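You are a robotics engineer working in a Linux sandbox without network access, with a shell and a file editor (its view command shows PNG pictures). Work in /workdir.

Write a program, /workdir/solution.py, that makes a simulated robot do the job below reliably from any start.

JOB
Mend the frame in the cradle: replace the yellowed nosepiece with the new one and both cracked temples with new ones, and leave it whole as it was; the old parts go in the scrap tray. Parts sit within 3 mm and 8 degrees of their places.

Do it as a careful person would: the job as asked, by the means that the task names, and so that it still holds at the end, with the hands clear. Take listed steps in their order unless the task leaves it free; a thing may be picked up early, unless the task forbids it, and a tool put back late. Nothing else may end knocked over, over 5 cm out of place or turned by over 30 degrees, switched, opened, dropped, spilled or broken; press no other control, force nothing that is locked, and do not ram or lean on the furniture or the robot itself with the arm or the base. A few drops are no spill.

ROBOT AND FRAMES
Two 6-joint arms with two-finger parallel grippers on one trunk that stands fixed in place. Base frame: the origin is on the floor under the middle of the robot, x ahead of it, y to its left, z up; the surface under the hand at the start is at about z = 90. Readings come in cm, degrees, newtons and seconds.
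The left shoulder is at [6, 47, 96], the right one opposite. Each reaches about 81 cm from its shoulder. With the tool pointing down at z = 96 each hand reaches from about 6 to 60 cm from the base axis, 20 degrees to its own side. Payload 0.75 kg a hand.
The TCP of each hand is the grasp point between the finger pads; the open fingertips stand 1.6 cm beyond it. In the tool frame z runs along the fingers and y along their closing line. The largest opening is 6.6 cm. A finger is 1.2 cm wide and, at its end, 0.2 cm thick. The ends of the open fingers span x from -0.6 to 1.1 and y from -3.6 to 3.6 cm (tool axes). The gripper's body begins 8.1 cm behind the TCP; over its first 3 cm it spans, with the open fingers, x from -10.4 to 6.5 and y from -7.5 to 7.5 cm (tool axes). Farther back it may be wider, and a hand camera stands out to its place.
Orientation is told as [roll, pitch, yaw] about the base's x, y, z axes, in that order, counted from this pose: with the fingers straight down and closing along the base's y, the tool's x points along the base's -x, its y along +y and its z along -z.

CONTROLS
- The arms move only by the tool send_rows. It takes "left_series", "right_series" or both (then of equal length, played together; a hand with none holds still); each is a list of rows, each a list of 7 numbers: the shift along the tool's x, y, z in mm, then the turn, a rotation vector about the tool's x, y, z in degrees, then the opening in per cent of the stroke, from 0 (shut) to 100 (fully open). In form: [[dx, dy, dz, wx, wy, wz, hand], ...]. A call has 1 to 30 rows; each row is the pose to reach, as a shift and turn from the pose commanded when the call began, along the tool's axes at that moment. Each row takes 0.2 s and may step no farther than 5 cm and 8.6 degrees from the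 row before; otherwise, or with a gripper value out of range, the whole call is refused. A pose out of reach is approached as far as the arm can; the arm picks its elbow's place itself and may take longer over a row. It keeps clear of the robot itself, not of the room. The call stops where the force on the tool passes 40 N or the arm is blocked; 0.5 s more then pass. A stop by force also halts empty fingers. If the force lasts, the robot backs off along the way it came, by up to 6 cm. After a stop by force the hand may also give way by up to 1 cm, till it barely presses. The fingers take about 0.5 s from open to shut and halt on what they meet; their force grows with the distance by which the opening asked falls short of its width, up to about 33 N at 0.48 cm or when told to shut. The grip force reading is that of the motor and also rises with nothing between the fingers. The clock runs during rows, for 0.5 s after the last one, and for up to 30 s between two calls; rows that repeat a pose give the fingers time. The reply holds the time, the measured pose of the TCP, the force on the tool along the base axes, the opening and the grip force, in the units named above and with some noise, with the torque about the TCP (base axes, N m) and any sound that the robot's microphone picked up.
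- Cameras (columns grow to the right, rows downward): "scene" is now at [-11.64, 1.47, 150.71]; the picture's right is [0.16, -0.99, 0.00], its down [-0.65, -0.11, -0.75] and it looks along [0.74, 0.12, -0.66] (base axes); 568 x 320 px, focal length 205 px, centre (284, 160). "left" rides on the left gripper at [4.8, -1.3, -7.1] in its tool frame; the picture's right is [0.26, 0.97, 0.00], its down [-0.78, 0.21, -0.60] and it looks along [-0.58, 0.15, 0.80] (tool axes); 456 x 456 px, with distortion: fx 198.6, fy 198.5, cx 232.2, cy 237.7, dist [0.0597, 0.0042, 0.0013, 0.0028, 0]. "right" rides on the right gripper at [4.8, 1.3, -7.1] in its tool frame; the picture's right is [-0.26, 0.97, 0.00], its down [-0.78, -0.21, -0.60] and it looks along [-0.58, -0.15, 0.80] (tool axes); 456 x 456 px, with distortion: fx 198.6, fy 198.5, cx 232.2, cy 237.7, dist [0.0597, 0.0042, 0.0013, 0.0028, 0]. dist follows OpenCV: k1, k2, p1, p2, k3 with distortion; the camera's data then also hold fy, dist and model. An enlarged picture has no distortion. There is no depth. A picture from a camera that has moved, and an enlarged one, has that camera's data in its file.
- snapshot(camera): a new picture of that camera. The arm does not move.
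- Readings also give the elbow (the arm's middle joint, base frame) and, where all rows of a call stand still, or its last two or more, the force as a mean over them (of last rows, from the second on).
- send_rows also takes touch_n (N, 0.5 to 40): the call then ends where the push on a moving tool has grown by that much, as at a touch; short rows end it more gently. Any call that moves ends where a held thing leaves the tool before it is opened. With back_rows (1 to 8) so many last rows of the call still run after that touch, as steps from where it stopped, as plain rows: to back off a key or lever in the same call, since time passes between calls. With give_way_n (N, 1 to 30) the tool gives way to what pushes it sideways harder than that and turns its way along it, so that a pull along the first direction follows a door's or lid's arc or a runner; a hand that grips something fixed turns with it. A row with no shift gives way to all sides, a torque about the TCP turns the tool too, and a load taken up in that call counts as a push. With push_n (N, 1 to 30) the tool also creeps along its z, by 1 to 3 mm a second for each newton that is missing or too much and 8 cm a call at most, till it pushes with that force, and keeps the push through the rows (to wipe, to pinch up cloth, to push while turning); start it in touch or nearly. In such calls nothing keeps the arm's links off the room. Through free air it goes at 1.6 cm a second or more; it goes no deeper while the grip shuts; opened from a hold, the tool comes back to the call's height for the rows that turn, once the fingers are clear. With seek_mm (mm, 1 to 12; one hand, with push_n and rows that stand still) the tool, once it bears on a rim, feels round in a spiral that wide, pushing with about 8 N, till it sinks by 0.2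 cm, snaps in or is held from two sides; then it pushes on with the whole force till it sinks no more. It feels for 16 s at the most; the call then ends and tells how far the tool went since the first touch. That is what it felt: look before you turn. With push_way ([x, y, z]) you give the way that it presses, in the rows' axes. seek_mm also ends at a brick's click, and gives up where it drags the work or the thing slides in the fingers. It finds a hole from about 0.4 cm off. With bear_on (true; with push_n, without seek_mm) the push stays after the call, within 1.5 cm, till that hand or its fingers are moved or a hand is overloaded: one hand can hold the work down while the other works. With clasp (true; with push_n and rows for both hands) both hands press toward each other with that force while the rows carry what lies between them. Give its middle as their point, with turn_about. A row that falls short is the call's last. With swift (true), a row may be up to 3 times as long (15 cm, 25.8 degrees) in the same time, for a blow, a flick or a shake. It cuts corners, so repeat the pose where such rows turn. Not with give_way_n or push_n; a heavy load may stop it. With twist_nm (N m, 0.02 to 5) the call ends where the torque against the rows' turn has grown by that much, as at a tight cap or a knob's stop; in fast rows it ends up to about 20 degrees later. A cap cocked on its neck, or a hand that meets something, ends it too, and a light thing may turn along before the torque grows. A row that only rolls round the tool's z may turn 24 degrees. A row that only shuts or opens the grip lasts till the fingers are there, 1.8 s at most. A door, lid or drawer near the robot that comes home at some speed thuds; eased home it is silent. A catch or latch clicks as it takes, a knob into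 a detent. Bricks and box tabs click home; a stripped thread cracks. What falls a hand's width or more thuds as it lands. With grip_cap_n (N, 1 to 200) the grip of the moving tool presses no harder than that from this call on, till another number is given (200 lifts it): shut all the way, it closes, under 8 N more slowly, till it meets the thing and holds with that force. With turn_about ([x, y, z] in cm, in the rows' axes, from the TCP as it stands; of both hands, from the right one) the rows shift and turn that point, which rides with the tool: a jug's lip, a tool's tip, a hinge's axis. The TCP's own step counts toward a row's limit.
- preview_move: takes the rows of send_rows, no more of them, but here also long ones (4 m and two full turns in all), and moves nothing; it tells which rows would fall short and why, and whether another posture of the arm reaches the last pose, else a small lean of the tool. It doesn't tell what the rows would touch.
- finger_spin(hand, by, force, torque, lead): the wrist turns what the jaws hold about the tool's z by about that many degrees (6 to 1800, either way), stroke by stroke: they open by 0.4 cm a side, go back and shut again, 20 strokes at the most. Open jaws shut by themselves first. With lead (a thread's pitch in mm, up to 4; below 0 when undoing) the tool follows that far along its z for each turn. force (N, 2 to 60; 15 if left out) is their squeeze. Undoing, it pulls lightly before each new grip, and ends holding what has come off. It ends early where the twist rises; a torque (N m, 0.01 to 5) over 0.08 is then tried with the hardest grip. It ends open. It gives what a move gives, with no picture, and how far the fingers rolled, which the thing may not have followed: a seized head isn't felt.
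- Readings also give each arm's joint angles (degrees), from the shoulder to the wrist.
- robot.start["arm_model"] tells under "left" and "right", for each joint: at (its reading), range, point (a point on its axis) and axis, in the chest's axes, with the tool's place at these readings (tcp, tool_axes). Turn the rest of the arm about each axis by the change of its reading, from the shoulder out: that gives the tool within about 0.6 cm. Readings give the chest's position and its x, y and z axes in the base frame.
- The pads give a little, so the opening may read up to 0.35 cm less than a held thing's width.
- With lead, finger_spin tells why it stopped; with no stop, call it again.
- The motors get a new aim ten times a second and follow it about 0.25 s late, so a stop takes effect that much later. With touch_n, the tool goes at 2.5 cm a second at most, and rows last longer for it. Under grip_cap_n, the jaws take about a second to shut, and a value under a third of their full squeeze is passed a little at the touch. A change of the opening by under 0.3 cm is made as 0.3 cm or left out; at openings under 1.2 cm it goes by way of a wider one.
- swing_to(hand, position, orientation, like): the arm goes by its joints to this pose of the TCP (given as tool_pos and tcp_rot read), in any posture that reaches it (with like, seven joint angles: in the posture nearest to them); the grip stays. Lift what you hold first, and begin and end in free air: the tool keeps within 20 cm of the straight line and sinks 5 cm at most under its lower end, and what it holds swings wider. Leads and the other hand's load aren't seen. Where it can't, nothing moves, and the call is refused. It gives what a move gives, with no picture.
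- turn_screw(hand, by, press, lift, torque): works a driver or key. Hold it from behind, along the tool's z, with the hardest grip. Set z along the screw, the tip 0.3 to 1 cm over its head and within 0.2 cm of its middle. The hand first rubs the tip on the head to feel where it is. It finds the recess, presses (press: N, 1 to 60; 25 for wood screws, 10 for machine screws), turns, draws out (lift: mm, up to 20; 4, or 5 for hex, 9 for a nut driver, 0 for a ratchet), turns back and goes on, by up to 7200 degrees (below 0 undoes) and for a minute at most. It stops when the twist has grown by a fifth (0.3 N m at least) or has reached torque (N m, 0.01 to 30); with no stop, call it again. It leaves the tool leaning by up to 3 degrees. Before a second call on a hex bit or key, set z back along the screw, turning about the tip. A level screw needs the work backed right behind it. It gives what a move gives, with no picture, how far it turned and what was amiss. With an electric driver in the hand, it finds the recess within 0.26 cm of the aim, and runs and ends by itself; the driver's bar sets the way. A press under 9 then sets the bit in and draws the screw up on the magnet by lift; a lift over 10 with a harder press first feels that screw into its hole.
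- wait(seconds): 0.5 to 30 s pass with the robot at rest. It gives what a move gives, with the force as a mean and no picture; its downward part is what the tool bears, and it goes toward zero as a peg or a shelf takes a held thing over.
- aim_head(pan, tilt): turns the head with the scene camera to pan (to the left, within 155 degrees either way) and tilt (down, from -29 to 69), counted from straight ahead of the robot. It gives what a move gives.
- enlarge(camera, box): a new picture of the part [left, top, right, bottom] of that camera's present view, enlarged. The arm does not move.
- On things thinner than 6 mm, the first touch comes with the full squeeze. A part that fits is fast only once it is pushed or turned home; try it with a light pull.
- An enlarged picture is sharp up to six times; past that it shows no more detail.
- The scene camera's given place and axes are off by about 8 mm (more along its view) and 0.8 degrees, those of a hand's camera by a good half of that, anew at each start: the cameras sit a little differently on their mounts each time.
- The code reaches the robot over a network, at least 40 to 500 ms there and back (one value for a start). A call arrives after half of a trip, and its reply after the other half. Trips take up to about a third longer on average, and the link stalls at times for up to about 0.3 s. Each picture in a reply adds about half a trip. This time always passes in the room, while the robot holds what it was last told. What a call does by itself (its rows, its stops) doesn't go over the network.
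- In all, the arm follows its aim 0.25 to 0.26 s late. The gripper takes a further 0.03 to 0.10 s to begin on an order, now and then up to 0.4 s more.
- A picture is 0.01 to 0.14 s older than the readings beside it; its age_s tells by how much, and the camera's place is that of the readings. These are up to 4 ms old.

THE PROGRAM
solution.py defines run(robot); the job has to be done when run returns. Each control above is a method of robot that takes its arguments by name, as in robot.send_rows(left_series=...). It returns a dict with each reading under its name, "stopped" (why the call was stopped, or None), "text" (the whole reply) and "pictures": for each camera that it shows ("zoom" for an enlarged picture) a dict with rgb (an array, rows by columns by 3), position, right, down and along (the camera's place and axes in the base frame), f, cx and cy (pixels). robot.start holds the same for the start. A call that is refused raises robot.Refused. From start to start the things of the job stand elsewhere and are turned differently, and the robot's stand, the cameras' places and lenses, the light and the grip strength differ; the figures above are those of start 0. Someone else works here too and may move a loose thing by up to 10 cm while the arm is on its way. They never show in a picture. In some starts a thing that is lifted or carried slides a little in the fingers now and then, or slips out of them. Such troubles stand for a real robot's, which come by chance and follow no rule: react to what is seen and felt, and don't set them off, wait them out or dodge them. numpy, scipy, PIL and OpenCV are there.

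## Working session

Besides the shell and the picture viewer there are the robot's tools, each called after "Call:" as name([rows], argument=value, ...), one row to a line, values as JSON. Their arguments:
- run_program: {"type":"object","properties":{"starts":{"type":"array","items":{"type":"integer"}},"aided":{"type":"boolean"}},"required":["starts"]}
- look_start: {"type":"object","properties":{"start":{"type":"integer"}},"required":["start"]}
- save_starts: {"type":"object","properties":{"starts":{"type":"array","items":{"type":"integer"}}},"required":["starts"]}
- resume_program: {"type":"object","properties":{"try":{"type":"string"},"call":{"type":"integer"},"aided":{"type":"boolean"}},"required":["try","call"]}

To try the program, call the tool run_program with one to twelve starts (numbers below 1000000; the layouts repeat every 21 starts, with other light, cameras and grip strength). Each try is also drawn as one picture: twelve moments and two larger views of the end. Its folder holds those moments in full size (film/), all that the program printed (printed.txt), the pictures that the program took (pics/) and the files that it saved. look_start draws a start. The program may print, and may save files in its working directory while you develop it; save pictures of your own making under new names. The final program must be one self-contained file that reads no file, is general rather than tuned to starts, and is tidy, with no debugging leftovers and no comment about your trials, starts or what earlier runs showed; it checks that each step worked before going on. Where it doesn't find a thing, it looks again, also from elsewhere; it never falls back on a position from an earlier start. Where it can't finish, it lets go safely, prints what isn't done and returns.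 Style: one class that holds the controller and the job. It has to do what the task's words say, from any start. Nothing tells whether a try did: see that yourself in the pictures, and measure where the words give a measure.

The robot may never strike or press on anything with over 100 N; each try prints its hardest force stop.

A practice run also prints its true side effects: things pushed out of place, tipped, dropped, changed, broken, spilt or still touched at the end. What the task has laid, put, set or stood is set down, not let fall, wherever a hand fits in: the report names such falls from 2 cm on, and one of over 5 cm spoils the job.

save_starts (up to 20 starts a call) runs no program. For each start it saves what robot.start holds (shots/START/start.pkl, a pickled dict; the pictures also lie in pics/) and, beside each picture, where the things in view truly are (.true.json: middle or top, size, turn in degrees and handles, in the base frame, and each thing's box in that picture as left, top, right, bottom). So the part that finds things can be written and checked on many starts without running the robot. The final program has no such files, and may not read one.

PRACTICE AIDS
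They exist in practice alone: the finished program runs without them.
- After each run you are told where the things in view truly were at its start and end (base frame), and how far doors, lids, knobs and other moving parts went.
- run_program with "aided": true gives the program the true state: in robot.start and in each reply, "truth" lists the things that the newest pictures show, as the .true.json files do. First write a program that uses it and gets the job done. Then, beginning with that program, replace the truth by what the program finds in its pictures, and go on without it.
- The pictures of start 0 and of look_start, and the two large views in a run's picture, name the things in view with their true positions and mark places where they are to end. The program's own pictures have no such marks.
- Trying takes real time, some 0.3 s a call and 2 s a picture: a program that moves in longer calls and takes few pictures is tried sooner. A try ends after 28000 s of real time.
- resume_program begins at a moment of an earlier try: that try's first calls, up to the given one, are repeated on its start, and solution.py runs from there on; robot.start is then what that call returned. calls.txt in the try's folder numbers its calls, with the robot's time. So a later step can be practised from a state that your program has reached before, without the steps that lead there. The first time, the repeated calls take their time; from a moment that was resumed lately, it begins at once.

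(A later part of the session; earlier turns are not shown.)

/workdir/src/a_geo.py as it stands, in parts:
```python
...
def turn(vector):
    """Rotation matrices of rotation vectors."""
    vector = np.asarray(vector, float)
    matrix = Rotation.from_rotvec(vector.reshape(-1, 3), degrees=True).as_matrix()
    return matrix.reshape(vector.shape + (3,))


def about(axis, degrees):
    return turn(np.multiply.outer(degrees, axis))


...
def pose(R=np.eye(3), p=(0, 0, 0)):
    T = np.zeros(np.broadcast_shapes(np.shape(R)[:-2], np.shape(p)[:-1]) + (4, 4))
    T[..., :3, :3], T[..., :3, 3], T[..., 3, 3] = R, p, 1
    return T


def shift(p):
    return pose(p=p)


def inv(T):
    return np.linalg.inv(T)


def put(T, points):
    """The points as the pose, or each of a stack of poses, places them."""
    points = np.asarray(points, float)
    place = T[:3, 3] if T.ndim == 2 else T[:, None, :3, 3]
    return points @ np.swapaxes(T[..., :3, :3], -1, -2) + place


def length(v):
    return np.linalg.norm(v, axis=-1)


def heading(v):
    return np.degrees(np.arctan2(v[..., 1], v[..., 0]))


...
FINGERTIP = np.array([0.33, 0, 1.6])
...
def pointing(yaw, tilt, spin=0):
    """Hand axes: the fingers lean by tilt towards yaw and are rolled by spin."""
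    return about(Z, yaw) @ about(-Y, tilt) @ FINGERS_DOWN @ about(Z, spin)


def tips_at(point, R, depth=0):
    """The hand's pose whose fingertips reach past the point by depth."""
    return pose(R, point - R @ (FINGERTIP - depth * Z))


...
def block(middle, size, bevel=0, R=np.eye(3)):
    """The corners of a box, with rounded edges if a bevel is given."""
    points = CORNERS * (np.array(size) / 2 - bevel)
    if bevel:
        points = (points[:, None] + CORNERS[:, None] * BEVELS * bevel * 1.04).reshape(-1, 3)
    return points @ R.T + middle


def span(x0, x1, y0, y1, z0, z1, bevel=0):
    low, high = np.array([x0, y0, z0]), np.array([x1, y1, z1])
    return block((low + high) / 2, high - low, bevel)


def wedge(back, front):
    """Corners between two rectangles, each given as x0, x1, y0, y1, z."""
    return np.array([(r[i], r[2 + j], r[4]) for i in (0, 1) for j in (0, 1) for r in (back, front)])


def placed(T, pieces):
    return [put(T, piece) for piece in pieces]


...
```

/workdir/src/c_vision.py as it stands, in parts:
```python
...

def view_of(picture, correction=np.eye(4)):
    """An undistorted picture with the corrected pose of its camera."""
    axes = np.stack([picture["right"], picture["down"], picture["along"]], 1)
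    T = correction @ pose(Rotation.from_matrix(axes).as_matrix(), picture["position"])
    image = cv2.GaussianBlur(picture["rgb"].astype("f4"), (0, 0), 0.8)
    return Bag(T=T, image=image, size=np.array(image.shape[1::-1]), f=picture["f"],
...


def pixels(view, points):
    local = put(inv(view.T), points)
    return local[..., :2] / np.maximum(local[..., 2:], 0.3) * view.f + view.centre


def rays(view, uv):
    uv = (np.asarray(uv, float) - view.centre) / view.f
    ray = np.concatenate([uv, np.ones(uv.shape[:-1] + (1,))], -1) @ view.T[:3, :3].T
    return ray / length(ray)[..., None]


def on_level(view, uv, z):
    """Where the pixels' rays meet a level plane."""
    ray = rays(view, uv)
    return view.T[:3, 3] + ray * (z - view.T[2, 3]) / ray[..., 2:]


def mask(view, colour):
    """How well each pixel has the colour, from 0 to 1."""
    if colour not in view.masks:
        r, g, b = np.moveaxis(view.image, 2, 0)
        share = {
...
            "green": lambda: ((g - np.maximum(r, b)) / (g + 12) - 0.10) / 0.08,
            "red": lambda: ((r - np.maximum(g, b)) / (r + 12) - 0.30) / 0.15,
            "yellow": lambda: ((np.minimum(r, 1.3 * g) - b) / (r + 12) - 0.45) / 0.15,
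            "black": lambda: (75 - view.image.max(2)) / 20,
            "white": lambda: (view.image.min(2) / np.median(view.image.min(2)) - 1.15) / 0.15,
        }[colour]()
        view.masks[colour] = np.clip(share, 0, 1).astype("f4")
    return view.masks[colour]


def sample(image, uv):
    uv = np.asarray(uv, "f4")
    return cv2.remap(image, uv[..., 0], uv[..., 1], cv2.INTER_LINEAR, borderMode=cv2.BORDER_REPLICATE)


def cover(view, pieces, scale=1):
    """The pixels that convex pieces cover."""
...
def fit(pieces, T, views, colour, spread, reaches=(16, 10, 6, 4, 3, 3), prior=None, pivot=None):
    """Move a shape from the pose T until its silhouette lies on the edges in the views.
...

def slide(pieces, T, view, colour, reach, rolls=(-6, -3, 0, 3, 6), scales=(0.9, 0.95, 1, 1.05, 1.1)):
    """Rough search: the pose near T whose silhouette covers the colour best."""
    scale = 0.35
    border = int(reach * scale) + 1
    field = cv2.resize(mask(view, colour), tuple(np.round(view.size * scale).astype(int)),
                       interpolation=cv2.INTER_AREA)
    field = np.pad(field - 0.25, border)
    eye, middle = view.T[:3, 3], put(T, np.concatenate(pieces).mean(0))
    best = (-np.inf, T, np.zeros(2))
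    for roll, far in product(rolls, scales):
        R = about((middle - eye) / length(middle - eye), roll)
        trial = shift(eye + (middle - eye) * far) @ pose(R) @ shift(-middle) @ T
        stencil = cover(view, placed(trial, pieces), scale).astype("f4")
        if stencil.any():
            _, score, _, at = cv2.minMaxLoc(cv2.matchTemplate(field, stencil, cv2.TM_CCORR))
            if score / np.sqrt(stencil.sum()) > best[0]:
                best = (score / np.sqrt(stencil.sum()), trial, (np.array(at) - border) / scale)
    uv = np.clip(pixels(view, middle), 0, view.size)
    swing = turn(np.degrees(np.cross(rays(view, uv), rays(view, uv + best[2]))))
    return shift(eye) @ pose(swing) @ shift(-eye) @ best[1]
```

View /workdir/dev/m.png

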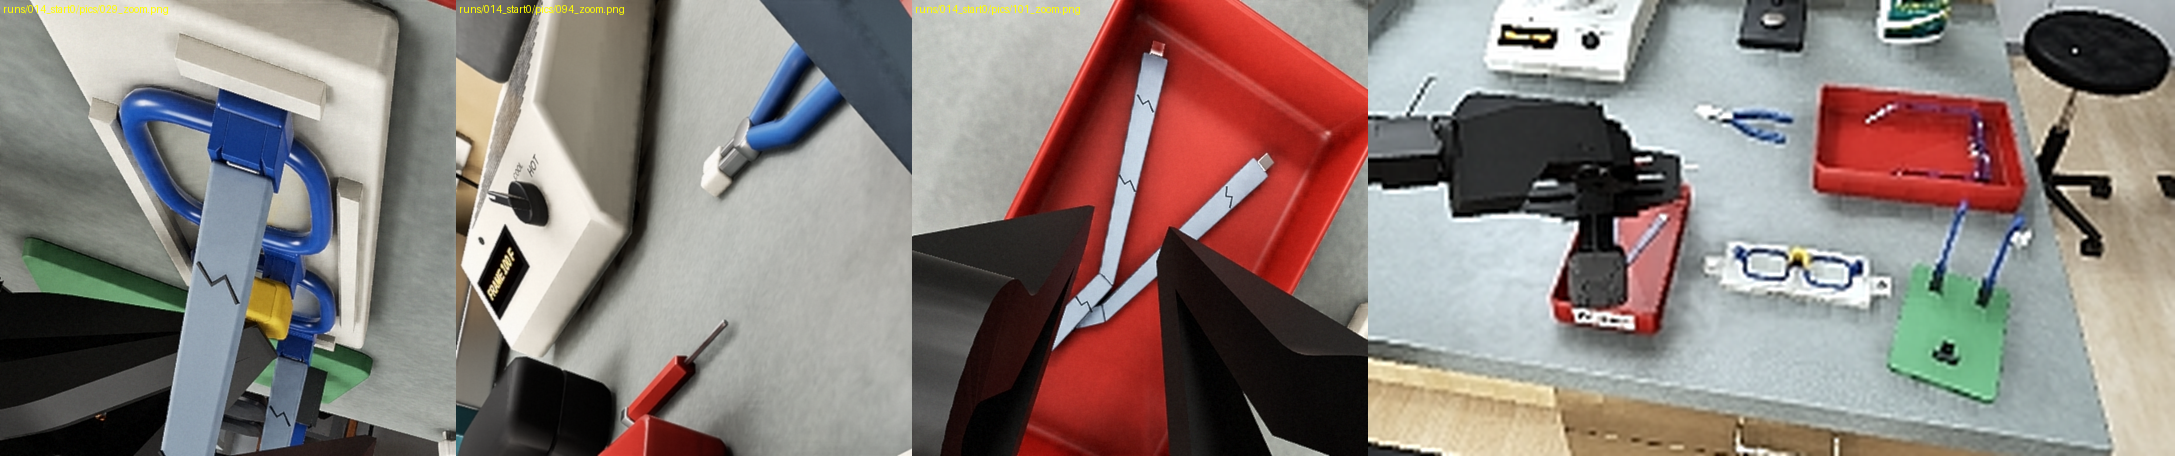

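```bash
cd /workdir; cp -r src /tmp/src_old; rm src/f_fit.py; cat > src/b_shapes.py <<'E'
# ----------------------------------------------------------------------------- the work
# The origin of a thing is on the bench under its middle; that of a part is where its peg begins.

BENCH, LENS_TOP, TRAY_FLOOR = 90.0, 1.5, 0.4
SEATS = {"left": shift((0.8, 6.35, 2.48)), "right": shift((0.8, -6.35, 2.48)), "nose": shift((0.8, 0, 2.29))}
HOLDERS = {"left": shift((4.5, 2.4, 1.6)), "right": shift((4.5, -2.4, 1.6))}
CRADLE_RIDGE = span(-2.7, -2.25, -5, 5, 1.2, 1.7)


def grid(*choices):
    """Every combination of the choices, as one array for each."""
    return np.array(list(product(*choices)), float).T


def both_sides(pieces):
    return pieces + [piece * (1, -1, 1) for piece in pieces]


def thing(name, colour, shape, bulk, marks, yaws, rests=(np.eye(4),), **more):
    """Something on the bench: its shape is what is seen, its bulk what the arms keep clear of."""
    return Bag(name=name, colour=colour, shape=shape, bulk=bulk, marks=np.array(marks, float),
               yaws=yaws, rests=rests, at=None, **more)


def resting(shape, *turns):
    """The poses in which a shape lies on the bench when turned so."""
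    return [pose(R, -(np.concatenate(shape) @ R[2]).min() * Z) for R in turns]


def rim():
    """A lens's rim: a tube along a rounded rectangle, in convex pieces."""
    t, u = np.radians(np.arange(0, 361, 11.25)), np.radians(np.arange(0, 360, 22.5))
    way, half = np.c_[np.cos(t), np.sin(t), 0 * t], np.array([1.9, 2.35, 1])
    line, out = np.sign(way) * np.abs(way) ** 0.56 * half, np.sign(way) * np.abs(way) ** 1.44 / half
    rings = (line + (0, 3.3, 1.44))[:, None] + 0.24 * (
        (out / length(out)[:, None])[:, None] * np.cos(u)[:, None] + np.outer(np.sin(u), Z))
    return [np.r_[a, b] for a, b in zip(rings, rings[1:])]


def slab(half_x, half_y, radius, height):
    """A plate with rounded corners."""
    x, y, z, t = grid((-1, 1), (-1, 1), (0, height), np.radians(range(0, 91, 15)))
    return np.c_[x * (half_x - radius + radius * np.cos(t)), y * (half_y - radius + radius * np.sin(t)), z]


def spectacle_frame():
    hinge = [span(0.22, 1.38, 5.6, 6.8, 1.2, 1.8, 0.1), span(0.225, 1.375, 5.925, 6.775, 1.7, 2.48)]
    bridge = [span(0.34, 1.26, -1.1, 1.1, 1.2, 1.68, 0.08), span(0.42, 1.18, -0.525, 0.525, 1.6, 2.28)]
    cradle = [span(-3.2, 3.2, -9.8, 9.8, 0, 0.5), span(-3.2, 3.2, -7.8, 7.8, 0, 1.7)]
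    marks = [(1.9 * np.cos(a), side * (3.3 + 2.4 * np.sin(a)), 1.7)
             for side in (1, -1) for a in np.radians(range(0, 360, 36))] + [(0.8, 6.9, 1.7), (0.8, -6.9, 1.7)]
    return thing("frame", "blue", both_sides(rim() + hinge) + bridge, cradle + both_sides(hinge[1:]),
                 marks, range(-30, 31, 10))


def scrap_tray():
    walls = both_sides([span(-9.5, 9.5, 5.1, 5.5, 0, 3.5)])
    walls += [span(x - 0.2, x + 0.2, -5.5, 5.5, 0, 3.5) for x in (-9.3, 9.3)]
    marks = np.c_[grid((-9.5, -3, 3, 9.5), (-5.5, 5.5), (3.5,)).T]
    return thing("scrap tray", "red", [slab(9.5, 5.5, 1, 3.5)], walls, marks, range(-90, 90, 10))


def spares_board():
    holders = both_sides([span(3.65, 5.35, 1.9, 2.9, 0.8, 3.4)]) + [span(-4.6, -2.4, -1.1, 1.1, 0.8, 2.2)]
    marks = np.c_[grid((-7, 0, 7), (-5, 5), (0.8,)).T]
    return thing("spares board", "green", [slab(7, 5, 0.75, 0.8)], [span(-7, 7, -5, 5, 0, 0.8)] + holders,
                 marks, range(-90, 90, 10))


def temple(name, colour, seat):
    """A temple, gripped by the faces or the edges of its shank."""
    shape = [wedge((-0.555, 0.555, -0.195, 0.195, 0), (-0.34, 0.34, -0.195, 0.195, 10.18)),
             block((-1.22, 0, 11.61), (0.86, 0.39, 3.55), 0, about(Y, -32.5)),
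             span(-0.29, 0.29, -0.14, 0.14, -0.58, 0.1)]
    marks = [(0, 0, z) for z in (-0.58, 1, 2.5, 7, 10)] + [(-2.2, 0, 13.2)]
    height, yaw, skew, tilt, spin = grid((3.5, 5, 6.5, 8), range(0, 360, 90), (0, -12, 12), range(30, 101, 10), (0, 180))
    by_edges = yaw % 180 > 0
    grips = tips_at(np.outer(height, Z), pointing(yaw + skew, tilt, spin), np.where(by_edges, 0.65, 0.85))
    y, way, yaw, slope, roll = grid((-2, 0, 2), (0, 180), (-15, 0, 15), (75, 90, 105), range(0, 360, 30))
    middle = np.array([-0.7, 0, 6.5])
    scrapped = pose(about(Z, way + yaw) @ about(Y, slope) @ about(Z, roll), np.outer(y, Y)) @ shift(-middle)
    return thing(name, colour, shape, shape, marks, range(0, 360, 10), resting(shape, about(X, 90), about(X, -90)),
                 seat=seat, peg=0.58, middle=middle, opening=2.2, grips=grips, scrapped=scrapped,
                 grip_cost=0.03 * height + 0.03 * np.abs(skew) + 0.004 * np.abs(tilt - 65),
                 fit_cost=np.where(skew == 0, 0.1 * height + 0.5 * by_edges, np.inf))


def nosepiece(name, colour):
    """A nosepiece, gripped across its wings or from the end of a wing to the back of its bar."""
    def pieces(bevel):
        wing = block((-0.625, 0.754, 0.6), (2.08, 0.455, 1.02), 0.8 * bevel, about(Z, -13))
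        return [span(-0.4, 0.4, -0.83, 0.83, 0, 1.12, bevel), *both_sides([wing]),
                span(-0.15, 0.15, -0.29, 0.29, -0.5, 0.1)]

    marks = [(0, 0, -0.5), *np.concatenate(both_sides([np.array([(0.3, 0.7, 1.1), (-1.6, 1, 1.1), (-1.6, 1, 0.1)])]))]
    yaw, tilt, bank, spin = grid((0, 180), range(0, 65, 8), (0, -10, 10), (0, 180))
    across = tips_at(np.array([-0.55, 0, 0.6]), about(X, bank) @ pointing(yaw, tilt, spin), 0.35)
    grip_cost, fit_cost = 0.004 * tilt + 0.04 * np.abs(bank), 0.03 * np.abs(bank)
    side, skew, tilt, bank, spin = grid((1, -1), (0, 13, 24), range(0, 65, 8), (0, -10, 10, 20), (0, 180))
    along = tips_at(np.c_[0 * side - 0.62, -0.72 * side, 0 * side + 0.6],
                    about(Y, bank) @ pointing(side * (90 + skew), tilt, spin), 0.35)
    grip_cost = np.r_[grip_cost, 0.3 + 0.004 * tilt + 0.025 * np.abs(bank) + 0.01 * np.abs(skew - 10)]
    x, y, yaw, slope, roll = grid((-4, 0, 4), (-2, 0, 2), range(0, 360, 30), (-30, 0, 30), (-40, 0, 40))
    middle = np.array([-0.6, 0, 0.5])
    scrapped = pose(about(Z, yaw) @ about(Y, slope) @ about(X, roll), np.c_[x, y, 0 * x]) @ shift(-middle)
    return thing(name, colour, pieces(0.24), pieces(0), marks, range(0, 360, 15), resting(pieces(0.24), about(Y, -20)),
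                 seat="nose", peg=0.5, middle=middle, opening=3.2, grips=np.r_[across, along], scrapped=scrapped,
                 grip_cost=grip_cost, fit_cost=np.r_[fit_cost, np.full(len(along), np.inf)])


E
python3 - <<'E'
s=open('/workdir/src/a_geo.py').read()
s=s.replace("    return pose(R, point - R @ (FINGERTIP - depth * Z))","    return pose(R, point) @ shift(np.multiply.outer(depth, Z) - FINGERTIP)")
open('/workdir/src/a_geo.py','w').write(s)
s=open('/workdir/src/c_vision.py').read()
a=s.index('def view_of'); b=s.index('def pixels')
s=s[:a]+'''def view_of(picture, correction=np.eye(4)):
    """An undistorted picture, rid of its colour cast, with the corrected pose of its camera."""
    axes = np.stack([picture["right"], picture["down"], picture["along"]], 1)
    T = correction @ pose(Rotation.from_matrix(axes).as_matrix(), picture["position"])
    image = cv2.GaussianBlur(picture["rgb"].astype("f4"), (0, 0), 0.8)
    some = image[::4, ::4].reshape(-1, 3)
    grey = some[(some.min(1) > 0.75 * some.max(1)) & (some.min(1) > 70) & (some.max(1) < 245)]
    if len(grey) > 500:
        image *= np.median(grey.mean(1, keepdims=True) / grey, 0)
    return Bag(T=T, image=image, size=np.array(image.shape[1::-1]), f=picture["f"],
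               centre=np.array([picture["cx"], picture["cy"]], float), masks={}, hide=[])


'''+s[b:]
a=s.index('def mask'); b=s.index('def sample')
s=s[:a]+'''def brighter(view):
    """The brightness of each pixel over that of the bench a few cm round it."""
    grey = np.clip(view.image.min(2), 0, 255).astype("u1")
    window = int(np.clip(3 * view.f / (view.T[2, 3] - BENCH), 5, 120)) * 2 + 1
    return grey / (cv2.medianBlur(grey, window) + 1.0)


def mask(view, colour):
    """How well each pixel has the colour, from 0 to 1."""
    if colour not in view.masks:
        r, g, b = np.moveaxis(view.image, 2, 0)
        most, least = view.image.max(2), view.image.min(2)
        share = {
            "blue": lambda: ((b - np.maximum(r, g)) / (b + 12) - 0.19) / 0.16,
            "pale blue": lambda: (0.16 - np.abs((b - r) / (b + 12) - 0.24)) / 0.06,
            "green": lambda: ((g - np.maximum(r, b)) / (g + 12) - 0.10) / 0.08,
            "red": lambda: ((r - np.maximum(g, b)) / (r + 12) - 0.30) / 0.15,
            "yellow": lambda: ((np.minimum(r, 1.3 * g) - b) / (r + 12) - 0.45) / 0.15,
            "black": lambda: (75 - most) / 20,
            "white": lambda: np.minimum((brighter(view) - 1.1) / 0.15, (least / (most + 1) - 0.7) / 0.1),
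            "not bench": lambda: np.maximum((0.7 - (least + 12) / (most + 12)) / 0.2, (70 - most) / 20),
        }[colour]()
        view.masks[colour] = np.clip(share, 0, 1).astype("f4")
    return view.masks[colour]


'''+s[b:]
a=s.index('def slide')
s=s[:a]+'''def slide(pieces, trials, view, colour, reach):
    """Rough search: each trial pose swung about the camera to cover the colour; the best first."""
    scale = 0.35
    border = int(reach * scale) + 1
    field = (mask(view, colour) - 0.25) * (1 - cover(view, view.hide))
    field = np.pad(cv2.resize(field, tuple(np.round(view.size * scale).astype(int)), interpolation=cv2.INTER_AREA), border)
    eye, found = view.T[:3, 3], []
    for T in trials:
        stencil = cover(view, placed(T, pieces), scale).astype("f4")
        _, score, _, at = cv2.minMaxLoc(cv2.matchTemplate(field, stencil, cv2.TM_CCORR))
        uv = np.clip(pixels(view, put(T, np.concatenate(pieces).mean(0))), 0, view.size)
        swing = turn(np.degrees(np.cross(rays(view, uv), rays(view, uv + (np.array(at) - border) / scale))))
        found.append((score / np.sqrt(stencil.sum() + 1), shift(eye) @ pose(swing) @ shift(-eye) @ T))
    return [T for _, T in sorted(found, key=lambda item: -item[0])]


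def near_and_far(view, T, middle, rolls=(-6, -3, 0, 3, 6), scales=(0.9, 0.95, 1, 1.05, 1.1)):
    """Trial poses that are rolled about, and moved along, the line of sight."""
    eye = view.T[:3, 3]
    return [shift(eye + (middle - eye) * far) @ pose(about((middle - eye) / length(middle - eye), roll))
            @ shift(-middle) @ T for roll, far in product(rolls, scales)]


def lying(thing, rest, yaw, point):
    """The pose of a thing that rests on the bench with its middle over the point."""
    T = pose(about(Z, yaw)) @ rest
    return shift(np.r_[(point - put(T, thing.marks.mean(0)))[:2], BENCH]) @ T


def grounded(view, thing, rest, T):
    """The resting pose that looks most like T."""
    middle, spin = thing.marks.mean(0), (T @ inv(rest))[:3, :3]
    point = on_level(view, pixels(view, put(T, middle)), BENCH + put(rest, middle)[2])
    return lying(thing, rest, heading(spin[:2, 0] + spin[1::-1, 1] * (1, -1)), point)


def match(view, thing, point, reach, height_doubt):
    """The best fit of a thing that lies within reach of a point."""
    edges = None if thing.colour == "white" else thing.colour
    fits = []
    for rest in thing.rests:
        trials = [lying(thing, rest, yaw, point) for yaw in thing.yaws]
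        for T in slide(thing.shape, trials, view, thing.colour, reach * view.f / length(point - view.T[:3, 3]))[:5]:
            fits.append(fit(thing.shape, grounded(view, thing, rest, T), [view], edges, (1, 1, height_doubt, 1, 1, 10)))
            fits[-1].rest = rest
    return max(fits, key=lambda seen: seen.share * min(seen.count, 40))


def patches(view, colour):
    """The outlines, at the bench's level, of the patches of a colour that nothing known accounts for."""
    found = (mask(view, colour) > 0.5) & (cv2.dilate(cover(view, view.hide), np.ones((5, 5), "u1")) == 0)
    found = cv2.morphologyEx(found.astype("u1"), cv2.MORPH_CLOSE, np.ones((7, 7), "u1"))
    outlines = cv2.findContours(found, cv2.RETR_EXTERNAL, cv2.CHAIN_APPROX_SIMPLE)[0]
    return [on_level(view, uv[:, 0], BENCH + 0.5) for uv in outlines if (rays(view, uv[:, 0])[:, 2] < -0.2).all()]


def area(points):
    return cv2.contourArea(cv2.convexHull(points[:, :2].astype("f4")))


'''
open('/workdir/src/c_vision.py','w').write(s)
E
```

```text
(no output)
```

```bash
cd /workdir; ls; ls src dev runs /tmp/src_old; wc -l src/*; cat dev/mk.sh
```

```text
dev
pics
runs
shots
solution.py
src
start0
/tmp/src_old:
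a_geo.py
b_shapes.py
c_vision.py
d_core.py
e_job.py
f_fit.py

dev:
G.pkl
G2.pkl
G3.pkl
L.py
S.py
a.txt
b.txt
ba.py
ba2.py
fit_fing.py
g1.py
hooks.py
kin.py
lay.py
lib0.py
lib1.py
lib2.py
m.png
m2.png
mk.sh
models.py
mont.py
plan1.py
plan2.py
plan3.py
shots
summ.py
t1.py
t10.py
t11.py
t2.py
t3.py
t4.py
t5.py
t6.py
t7.py
t8.py
t9.py
util.py
vis.py

runs:
002_start0
003_start0
004_start0
005_start0
006_start0
008_start2
009_start2
010_start2
011_start0
012_start0
013_start0
014_start0
015_start0
016_start0
017_start0
018_start0
019_start0
020_start0
021_start0

src:
a_geo.py
b_shapes.py
c_vision.py
d_core.py
e_job.py
  226 src/a_geo.py
  110 src/b_shapes.py
  214 src/c_vision.py
  282 src/d_core.py
  160 src/e_job.py
  992 total
cd /workdir
cat src/a_geo.py src/b_shapes.py src/c_vision.py src/d_core.py $(ls src/[e-y]_*.py 2>/dev/null) dev/hooks.py > solution.py; cp solution.py dev/S.py
if [ -n "$1" ]; then python3 -c "
import json,glob
print('STATE = %r' % json.load(open(glob.glob('/workdir/runs/$1*/states.json')[0]))['$2'])" >> solution.py; fi
cat >> solution.py
```

```bash
cd /workdir; cat src/a_geo.py src/b_shapes.py
```

```text
"""Mend the spectacle frame in the cradle: a new nosepiece and two new temples.

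Lengths are in cm, angles in degrees, poses are 4 x 4 matrices.  The motors' readings are
off by centimetres and degrees, so every hand measures its own error against the work with
its camera before it touches anything.
"""
from itertools import product
from types import SimpleNamespace as Bag

import cv2
import numpy as np
from scipy.spatial.transform import Rotation

# ------------------------------------------------------------------------------ poses

X, Y, Z = np.eye(3)


def turn(vector):
    """Rotation matrices of rotation vectors."""
    vector = np.asarray(vector, float)
    matrix = Rotation.from_rotvec(vector.reshape(-1, 3), degrees=True).as_matrix()
    return matrix.reshape(vector.shape + (3,))


def about(axis, degrees):
    return turn(np.multiply.outer(degrees, axis))


def angle(R):
    return Rotation.from_matrix(R[:3, :3]).as_rotvec(degrees=True)


def pose(R=np.eye(3), p=(0, 0, 0)):
    T = np.zeros(np.broadcast_shapes(np.shape(R)[:-2], np.shape(p)[:-1]) + (4, 4))
    T[..., :3, :3], T[..., :3, 3], T[..., 3, 3] = R, p, 1
    return T


def shift(p):
    return pose(p=p)


def inv(T):
    return np.linalg.inv(T)


def put(T, points):
    """The points as the pose, or each of a stack of poses, places them."""
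    points = np.asarray(points, float)
    place = T[:3, 3] if T.ndim == 2 else T[:, None, :3, 3]
    return points @ np.swapaxes(T[..., :3, :3], -1, -2) + place


def length(v):
    return np.linalg.norm(v, axis=-1)


def heading(v):
    return np.degrees(np.arctan2(v[..., 1], v[..., 0]))


def lean(T):
    """How far the z axis of a pose is from upright."""
    return np.degrees(np.arccos(np.clip(T[..., 2, 2], -1, 1)))


# ------------------------------------------------------------------------------- arms

UPPER_ARM, FOREARM, WRIST, CRANK = 30.594, 30.0, 19.98, 11.31
LOWEST = np.array([-170, -95, 27, -168, 12, -170])
HIGHEST = np.array([170, 66, 160, 168, 120, 170])
SLACK = np.array([0.3, 0.65, 0.3, 0.25, 0.2, 0.25])     # half the dead band of each joint
STIFFNESS = np.array([135, 340, 400, 88, 130, 40])      # of each joint, N cm per degree
STROKE = 6.6
FINGERTIP = np.array([0.33, 0, 1.6])
FINGERS_DOWN = np.diag([-1.0, 1, -1])


def arm_model(name):
    """An arm as the robot believes it; the shoulder's place and the joints' errors are learnt."""
    side = 1 if name == "left" else -1
    axes = [(0.256 * side, 0.967, 0), (-0.776, 0.205 * side, -0.597), (-0.577, 0.153 * side, 0.802)]
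    return Bag(name=name, side=side, shoulder=np.array([6, 47 * side, 96.0]), error=np.zeros(6),
               camera=pose(np.transpose(axes), (4.8, -1.3 * side, -7.1)))


def pointing(yaw, tilt, spin=0):
    """Hand axes: the fingers lean by tilt towards yaw and are rolled by spin."""
    return about(Z, yaw) @ about(-Y, tilt) @ FINGERS_DOWN @ about(Z, spin)


def tips_at(point, R, depth=0):
    """The hand's pose whose fingertips reach past the point by depth."""
    return pose(R, point) @ shift(np.multiply.outer(depth, Z) - FINGERTIP)


def joints_for(arm, T):
    """Inverse kinematics; a pose out of reach gives a straight elbow."""
    R = T[..., :3, :3]
    w = T[..., :3, 3] - WRIST * R[..., 2] - arm.shoulder
    cosine = ((w * w).sum(-1) - UPPER_ARM ** 2 - FOREARM ** 2) / (2 * UPPER_ARM * FOREARM)
    bend = np.arccos(np.clip(cosine, -1, 1))
    lift = np.arctan2(length(w[..., :2]), w[..., 2]) - np.arctan2(
        FOREARM * np.sin(bend), UPPER_ARM + FOREARM * np.cos(bend))
    lift, bend = np.degrees(lift), np.degrees(bend)
    M = np.swapaxes(about(Z, heading(w)) @ about(Y, lift + bend), -1, -2) @ R
    roll = heading(M[..., 2, :2] * (-1, 1))
    q = [heading(w), lift - CRANK, bend + CRANK, heading(M[..., 2]), lean(M), roll]
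    return np.stack(q, -1) - arm.error


def links_at(arm, q):
    """Forward kinematics: the poses of the forearm (at the elbow) and of the hand."""
    q = np.moveaxis(q + arm.error, -1, 0)
    waist = about(Z, q[0])
    elbow = arm.shoulder + UPPER_ARM * (waist @ about(Y, q[1] + CRANK))[..., 2]
    forearm = waist @ about(Y, q[1] + q[2]) @ about(Z, q[3])
    R = forearm @ about(Y, q[4]) @ about(Z, q[5])
    return pose(forearm, elbow), pose(R, elbow + FOREARM * forearm[..., 2] + WRIST * R[..., 2])


def hand_at(arm, q):
    return links_at(arm, q)[1]


def levers(arm, q, point):
    """Per degree of each joint: the shift of a point that rides with the hand, and the turn."""
    moves = hand_at(arm, q + 0.01 * np.eye(6)) @ inv(hand_at(arm, q))
    return np.array([np.r_[put(T, point) - point, angle(T)] for T in moves]).T * 100


def reserve(arm, T):
    """Degrees left to the nearest joint limit; below zero where the pose can't be taken."""
    q = joints_for(arm, T)
    return np.minimum(q - LOWEST, HIGHEST - q).min(-1)


# ------------------------------------------------------------------- solids and clearance

CORNERS = np.array(list(product((-1.0, 1.0), repeat=3)))
BEVELS = np.array([v / length(v) for v in (CORNERS[1:] + 1) / 2])
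EDGES = [(i, i | bit) for i in range(8) for bit in (1, 2, 4) if not i & bit]
FACES = np.array([[i for i in range(8) if bool(i & bit) == side][:3]
                  for bit in (1, 2, 4) for side in (False, True)])


def block(middle, size, bevel=0, R=np.eye(3)):
    """The corners of a box, with rounded edges if a bevel is given."""
    points = CORNERS * (np.array(size) / 2 - bevel)
    if bevel:
        points = (points[:, None] + CORNERS[:, None] * BEVELS * bevel * 1.04).reshape(-1, 3)
    return points @ R.T + middle


def span(x0, x1, y0, y1, z0, z1, bevel=0):
    low, high = np.array([x0, y0, z0]), np.array([x1, y1, z1])
    return block((low + high) / 2, high - low, bevel)


def wedge(back, front):
    """Corners between two rectangles, each given as x0, x1, y0, y1, z."""
    return np.array([(r[i], r[2 + j], r[4]) for i in (0, 1) for j in (0, 1) for r in (back, front)])


def placed(T, pieces):
    return [put(T, piece) for piece in pieces]


def solid(boxes):
    """Six-sided boxes as their planes, their corners and points along their edges."""
    boxes = np.array(boxes)
    a, b, c = np.moveaxis(boxes[:, FACES], 2, 0)
    normal = np.cross(b - a, c - a)
    normal *= (np.sign(((a - boxes.mean(1)[:, None]) * normal).sum(2)) / length(normal))[..., None]
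    planes = np.concatenate([normal, -(normal * a).sum(2, keepdims=True)], 2)
    edges = [np.linspace(box[i], box[j], int(min(length(box[i] - box[j]), 20) / 1.1) + 2)[1:-1]
             for box in boxes for i, j in EDGES]
    corners = boxes.reshape(-1, 3)
    return Bag(planes=planes.swapaxes(0, 1).astype("f4"), corners=corners,
               points=np.concatenate(edges + [corners]))


def distance(points, body):
    """The least distance of each row of points from a solid."""
    points = points.astype("f4")
    outside = points @ body.planes[0, :, :3].T + body.planes[0, :, 3]
    for plane in body.planes[1:]:
        np.maximum(outside, points @ plane[:, :3].T + plane[:, 3], out=outside)
    return outside.min((-1, -2))


def clearance(mover, poses, room):
    """The gap between the room and a solid at each of its poses."""
    chunks = np.array_split(poses, len(poses) // 40 + 1)
    return np.concatenate([np.minimum(distance(put(T, mover.points), room),
                                      distance(put(inv(T), room.corners), mover)) for T in chunks])


def blocked(a, b, body):
    """Whether the lines from the points a to the points b pass through a solid."""
    fa, fb = (np.einsum("...i,fmi->...fm", p.astype("f4"), body.planes[..., :3]) + body.planes[..., 3]
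              for p in np.broadcast_arrays(a, b))
    t = fa / np.where(fa == fb, 1, fa - fb)
    enter = np.where(fa > 0, np.where(fb > 0, 2, t), 0).max(-2)
    return (enter < np.where(fb > 0, t, 1).min(-2)).any(-1)


def fingertip_shape(gap):
    finger = wedge((-1.85, 1.75, 0.43, 2.15, -3), (-0.17, 0.83, 0, 0.15, 1.6)) + gap / 2 * Y
    return [finger, finger * (1, -1, 1)]


def hand_shape(arm, gap):
    """Everything of a hand behind its fingertips."""
    root = wedge((-2.8, 3, 0.4, 2.5, -7.5), (-1.85, 1.75, 0.43, 2.15, -3)) + gap / 2 * Y
    lens = -1.4 * arm.side
    return [root, root * (1, -1, 1),
            span(-2.6, 3.3, -7.6, 7.6, -10.4, -7.5), span(-3.7, 1.5, -2.1, 2.1, -14, -10),
            span(-10.7, -3.5, -2.3, 2.3, -14.4, -9.8), span(-2.8, 2.8, -3, 3, -22.5, -14),
            span(3.3, 6.6, lens - 1.3, lens + 1.3, -9.5, -6.9)]


FOREARM_SHAPE = span(-3, 3, -3, 3, 0, FOREARM + 2)


# ----------------------------------------------------------------------------- the work
# The origin of a thing is on the bench under its middle; that of a part is where its peg begins.

BENCH, LENS_TOP, TRAY_FLOOR = 90.0, 1.5, 0.4
SEATS = {"left": shift((0.8, 6.35, 2.48)), "right": shift((0.8, -6.35, 2.48)), "nose": shift((0.8, 0, 2.29))}
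HOLDERS = {"left": shift((4.5, 2.4, 1.6)), "right": shift((4.5, -2.4, 1.6))}
CRADLE_RIDGE = span(-2.7, -2.25, -5, 5, 1.2, 1.7)


def grid(*choices):
    """Every combination of the choices, as one array for each."""
    return np.array(list(product(*choices)), float).T


def both_sides(pieces):
    return pieces + [piece * (1, -1, 1) for piece in pieces]


def thing(name, colour, shape, bulk, marks, yaws, rests=(np.eye(4),), **more):
    """Something on the bench: its shape is what is seen, its bulk what the arms keep clear of."""
    return Bag(name=name, colour=colour, shape=shape, bulk=bulk, marks=np.array(marks, float),
               yaws=yaws, rests=rests, at=None, **more)


def resting(shape, *turns):
    """The poses in which a shape lies on the bench when turned so."""
    return [pose(R, -(np.concatenate(shape) @ R[2]).min() * Z) for R in turns]


def rim():
    """A lens's rim: a tube along a rounded rectangle, in convex pieces."""
    t, u = np.radians(np.arange(0, 361, 11.25)), np.radians(np.arange(0, 360, 22.5))
    way, half = np.c_[np.cos(t), np.sin(t), 0 * t], np.array([1.9, 2.35, 1])
    line, out = np.sign(way) * np.abs(way) ** 0.56 * half, np.sign(way) * np.abs(way) ** 1.44 / half
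    rings = (line + (0, 3.3, 1.44))[:, None] + 0.24 * (
        (out / length(out)[:, None])[:, None] * np.cos(u)[:, None] + np.outer(np.sin(u), Z))
    return [np.r_[a, b] for a, b in zip(rings, rings[1:])]


def slab(half_x, half_y, radius, height):
    """A plate with rounded corners."""
    x, y, z, t = grid((-1, 1), (-1, 1), (0, height), np.radians(range(0, 91, 15)))
    return np.c_[x * (half_x - radius + radius * np.cos(t)), y * (half_y - radius + radius * np.sin(t)), z]


def spectacle_frame():
    hinge = [span(0.22, 1.38, 5.6, 6.8, 1.2, 1.8, 0.1), span(0.225, 1.375, 5.925, 6.775, 1.7, 2.48)]
    bridge = [span(0.34, 1.26, -1.1, 1.1, 1.2, 1.68, 0.08), span(0.42, 1.18, -0.525, 0.525, 1.6, 2.28)]
    cradle = [span(-3.2, 3.2, -9.8, 9.8, 0, 0.5), span(-3.2, 3.2, -7.8, 7.8, 0, 1.7)]
    marks = [(1.9 * np.cos(a), side * (3.3 + 2.4 * np.sin(a)), 1.7)
             for side in (1, -1) for a in np.radians(range(0, 360, 36))] + [(0.8, 6.9, 1.7), (0.8, -6.9, 1.7)]
    return thing("frame", "blue", both_sides(rim() + hinge) + bridge, cradle + both_sides(hinge[1:]),
                 marks, range(-30, 31, 10))


def scrap_tray():
    walls = both_sides([span(-9.5, 9.5, 5.1, 5.5, 0, 3.5)])
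    walls += [span(x - 0.2, x + 0.2, -5.5, 5.5, 0, 3.5) for x in (-9.3, 9.3)]
    marks = np.c_[grid((-9.5, -3, 3, 9.5), (-5.5, 5.5), (3.5,)).T]
    return thing("scrap tray", "red", [slab(9.5, 5.5, 1, 3.5)], walls, marks, range(-90, 90, 10))


def spares_board():
    holders = both_sides([span(3.65, 5.35, 1.9, 2.9, 0.8, 3.4)]) + [span(-4.6, -2.4, -1.1, 1.1, 0.8, 2.2)]
    marks = np.c_[grid((-7, 0, 7), (-5, 5), (0.8,)).T]
    return thing("spares board", "green", [slab(7, 5, 0.75, 0.8)], [span(-7, 7, -5, 5, 0, 0.8)] + holders,
                 marks, range(-90, 90, 10))


def temple(name, colour, seat):
    """A temple, gripped by the faces or the edges of its shank."""
    shape = [wedge((-0.555, 0.555, -0.195, 0.195, 0), (-0.34, 0.34, -0.195, 0.195, 10.18)),
             block((-1.22, 0, 11.61), (0.86, 0.39, 3.55), 0, about(Y, -32.5)),
             span(-0.29, 0.29, -0.14, 0.14, -0.58, 0.1)]
    marks = [(0, 0, z) for z in (-0.58, 1, 2.5, 7, 10)] + [(-2.2, 0, 13.2)]
    height, yaw, skew, tilt, spin = grid((3.5, 5, 6.5, 8), range(0, 360, 90), (0, -12, 12), range(30, 101, 10), (0, 180))
    by_edges = yaw % 180 > 0
    grips = tips_at(np.outer(height, Z), pointing(yaw + skew, tilt, spin), np.where(by_edges, 0.65, 0.85))
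    y, way, yaw, slope, roll = grid((-2, 0, 2), (0, 180), (-15, 0, 15), (75, 90, 105), range(0, 360, 30))
    middle = np.array([-0.7, 0, 6.5])
    scrapped = pose(about(Z, way + yaw) @ about(Y, slope) @ about(Z, roll), np.outer(y, Y)) @ shift(-middle)
    return thing(name, colour, shape, shape, marks, range(0, 360, 10), resting(shape, about(X, 90), about(X, -90)),
                 seat=seat, peg=0.58, middle=middle, opening=2.2, grips=grips, scrapped=scrapped,
                 grip_cost=0.03 * height + 0.03 * np.abs(skew) + 0.004 * np.abs(tilt - 65),
                 fit_cost=np.where(skew == 0, 0.1 * height + 0.5 * by_edges, np.inf))


def nosepiece(name, colour):
    """A nosepiece, gripped across its wings or from the end of a wing to the back of its bar."""
    def pieces(bevel):
        wing = block((-0.625, 0.754, 0.6), (2.08, 0.455, 1.02), 0.8 * bevel, about(Z, -13))
        return [span(-0.4, 0.4, -0.83, 0.83, 0, 1.12, bevel), *both_sides([wing]),
                span(-0.15, 0.15, -0.29, 0.29, -0.5, 0.1)]

    marks = [(0, 0, -0.5), *np.concatenate(both_sides([np.array([(0.3, 0.7, 1.1), (-1.6, 1, 1.1), (-1.6, 1, 0.1)])]))]
    yaw, tilt, bank, spin = grid((0, 180), range(0, 65, 8), (0, -10, 10), (0, 180))
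    across = tips_at(np.array([-0.55, 0, 0.6]), about(X, bank) @ pointing(yaw, tilt, spin), 0.35)
    grip_cost, fit_cost = 0.004 * tilt + 0.04 * np.abs(bank), 0.03 * np.abs(bank)
    side, skew, tilt, bank, spin = grid((1, -1), (0, 13, 24), range(0, 65, 8), (0, -10, 10, 20), (0, 180))
    along = tips_at(np.c_[0 * side - 0.62, -0.72 * side, 0 * side + 0.6],
                    about(Y, bank) @ pointing(side * (90 + skew), tilt, spin), 0.35)
    grip_cost = np.r_[grip_cost, 0.3 + 0.004 * tilt + 0.025 * np.abs(bank) + 0.01 * np.abs(skew - 10)]
    x, y, yaw, slope, roll = grid((-4, 0, 4), (-2, 0, 2), range(0, 360, 30), (-30, 0, 30), (-40, 0, 40))
    middle = np.array([-0.6, 0, 0.5])
    scrapped = pose(about(Z, yaw) @ about(Y, slope) @ about(X, roll), np.c_[x, y, 0 * x]) @ shift(-middle)
    return thing(name, colour, pieces(0.24), pieces(0), marks, range(0, 360, 15), resting(pieces(0.24), about(Y, -20)),
                 seat="nose", peg=0.5, middle=middle, opening=3.2, grips=np.r_[across, along], scrapped=scrapped,
                 grip_cost=grip_cost, fit_cost=np.r_[fit_cost, np.full(len(along), np.inf)])
```

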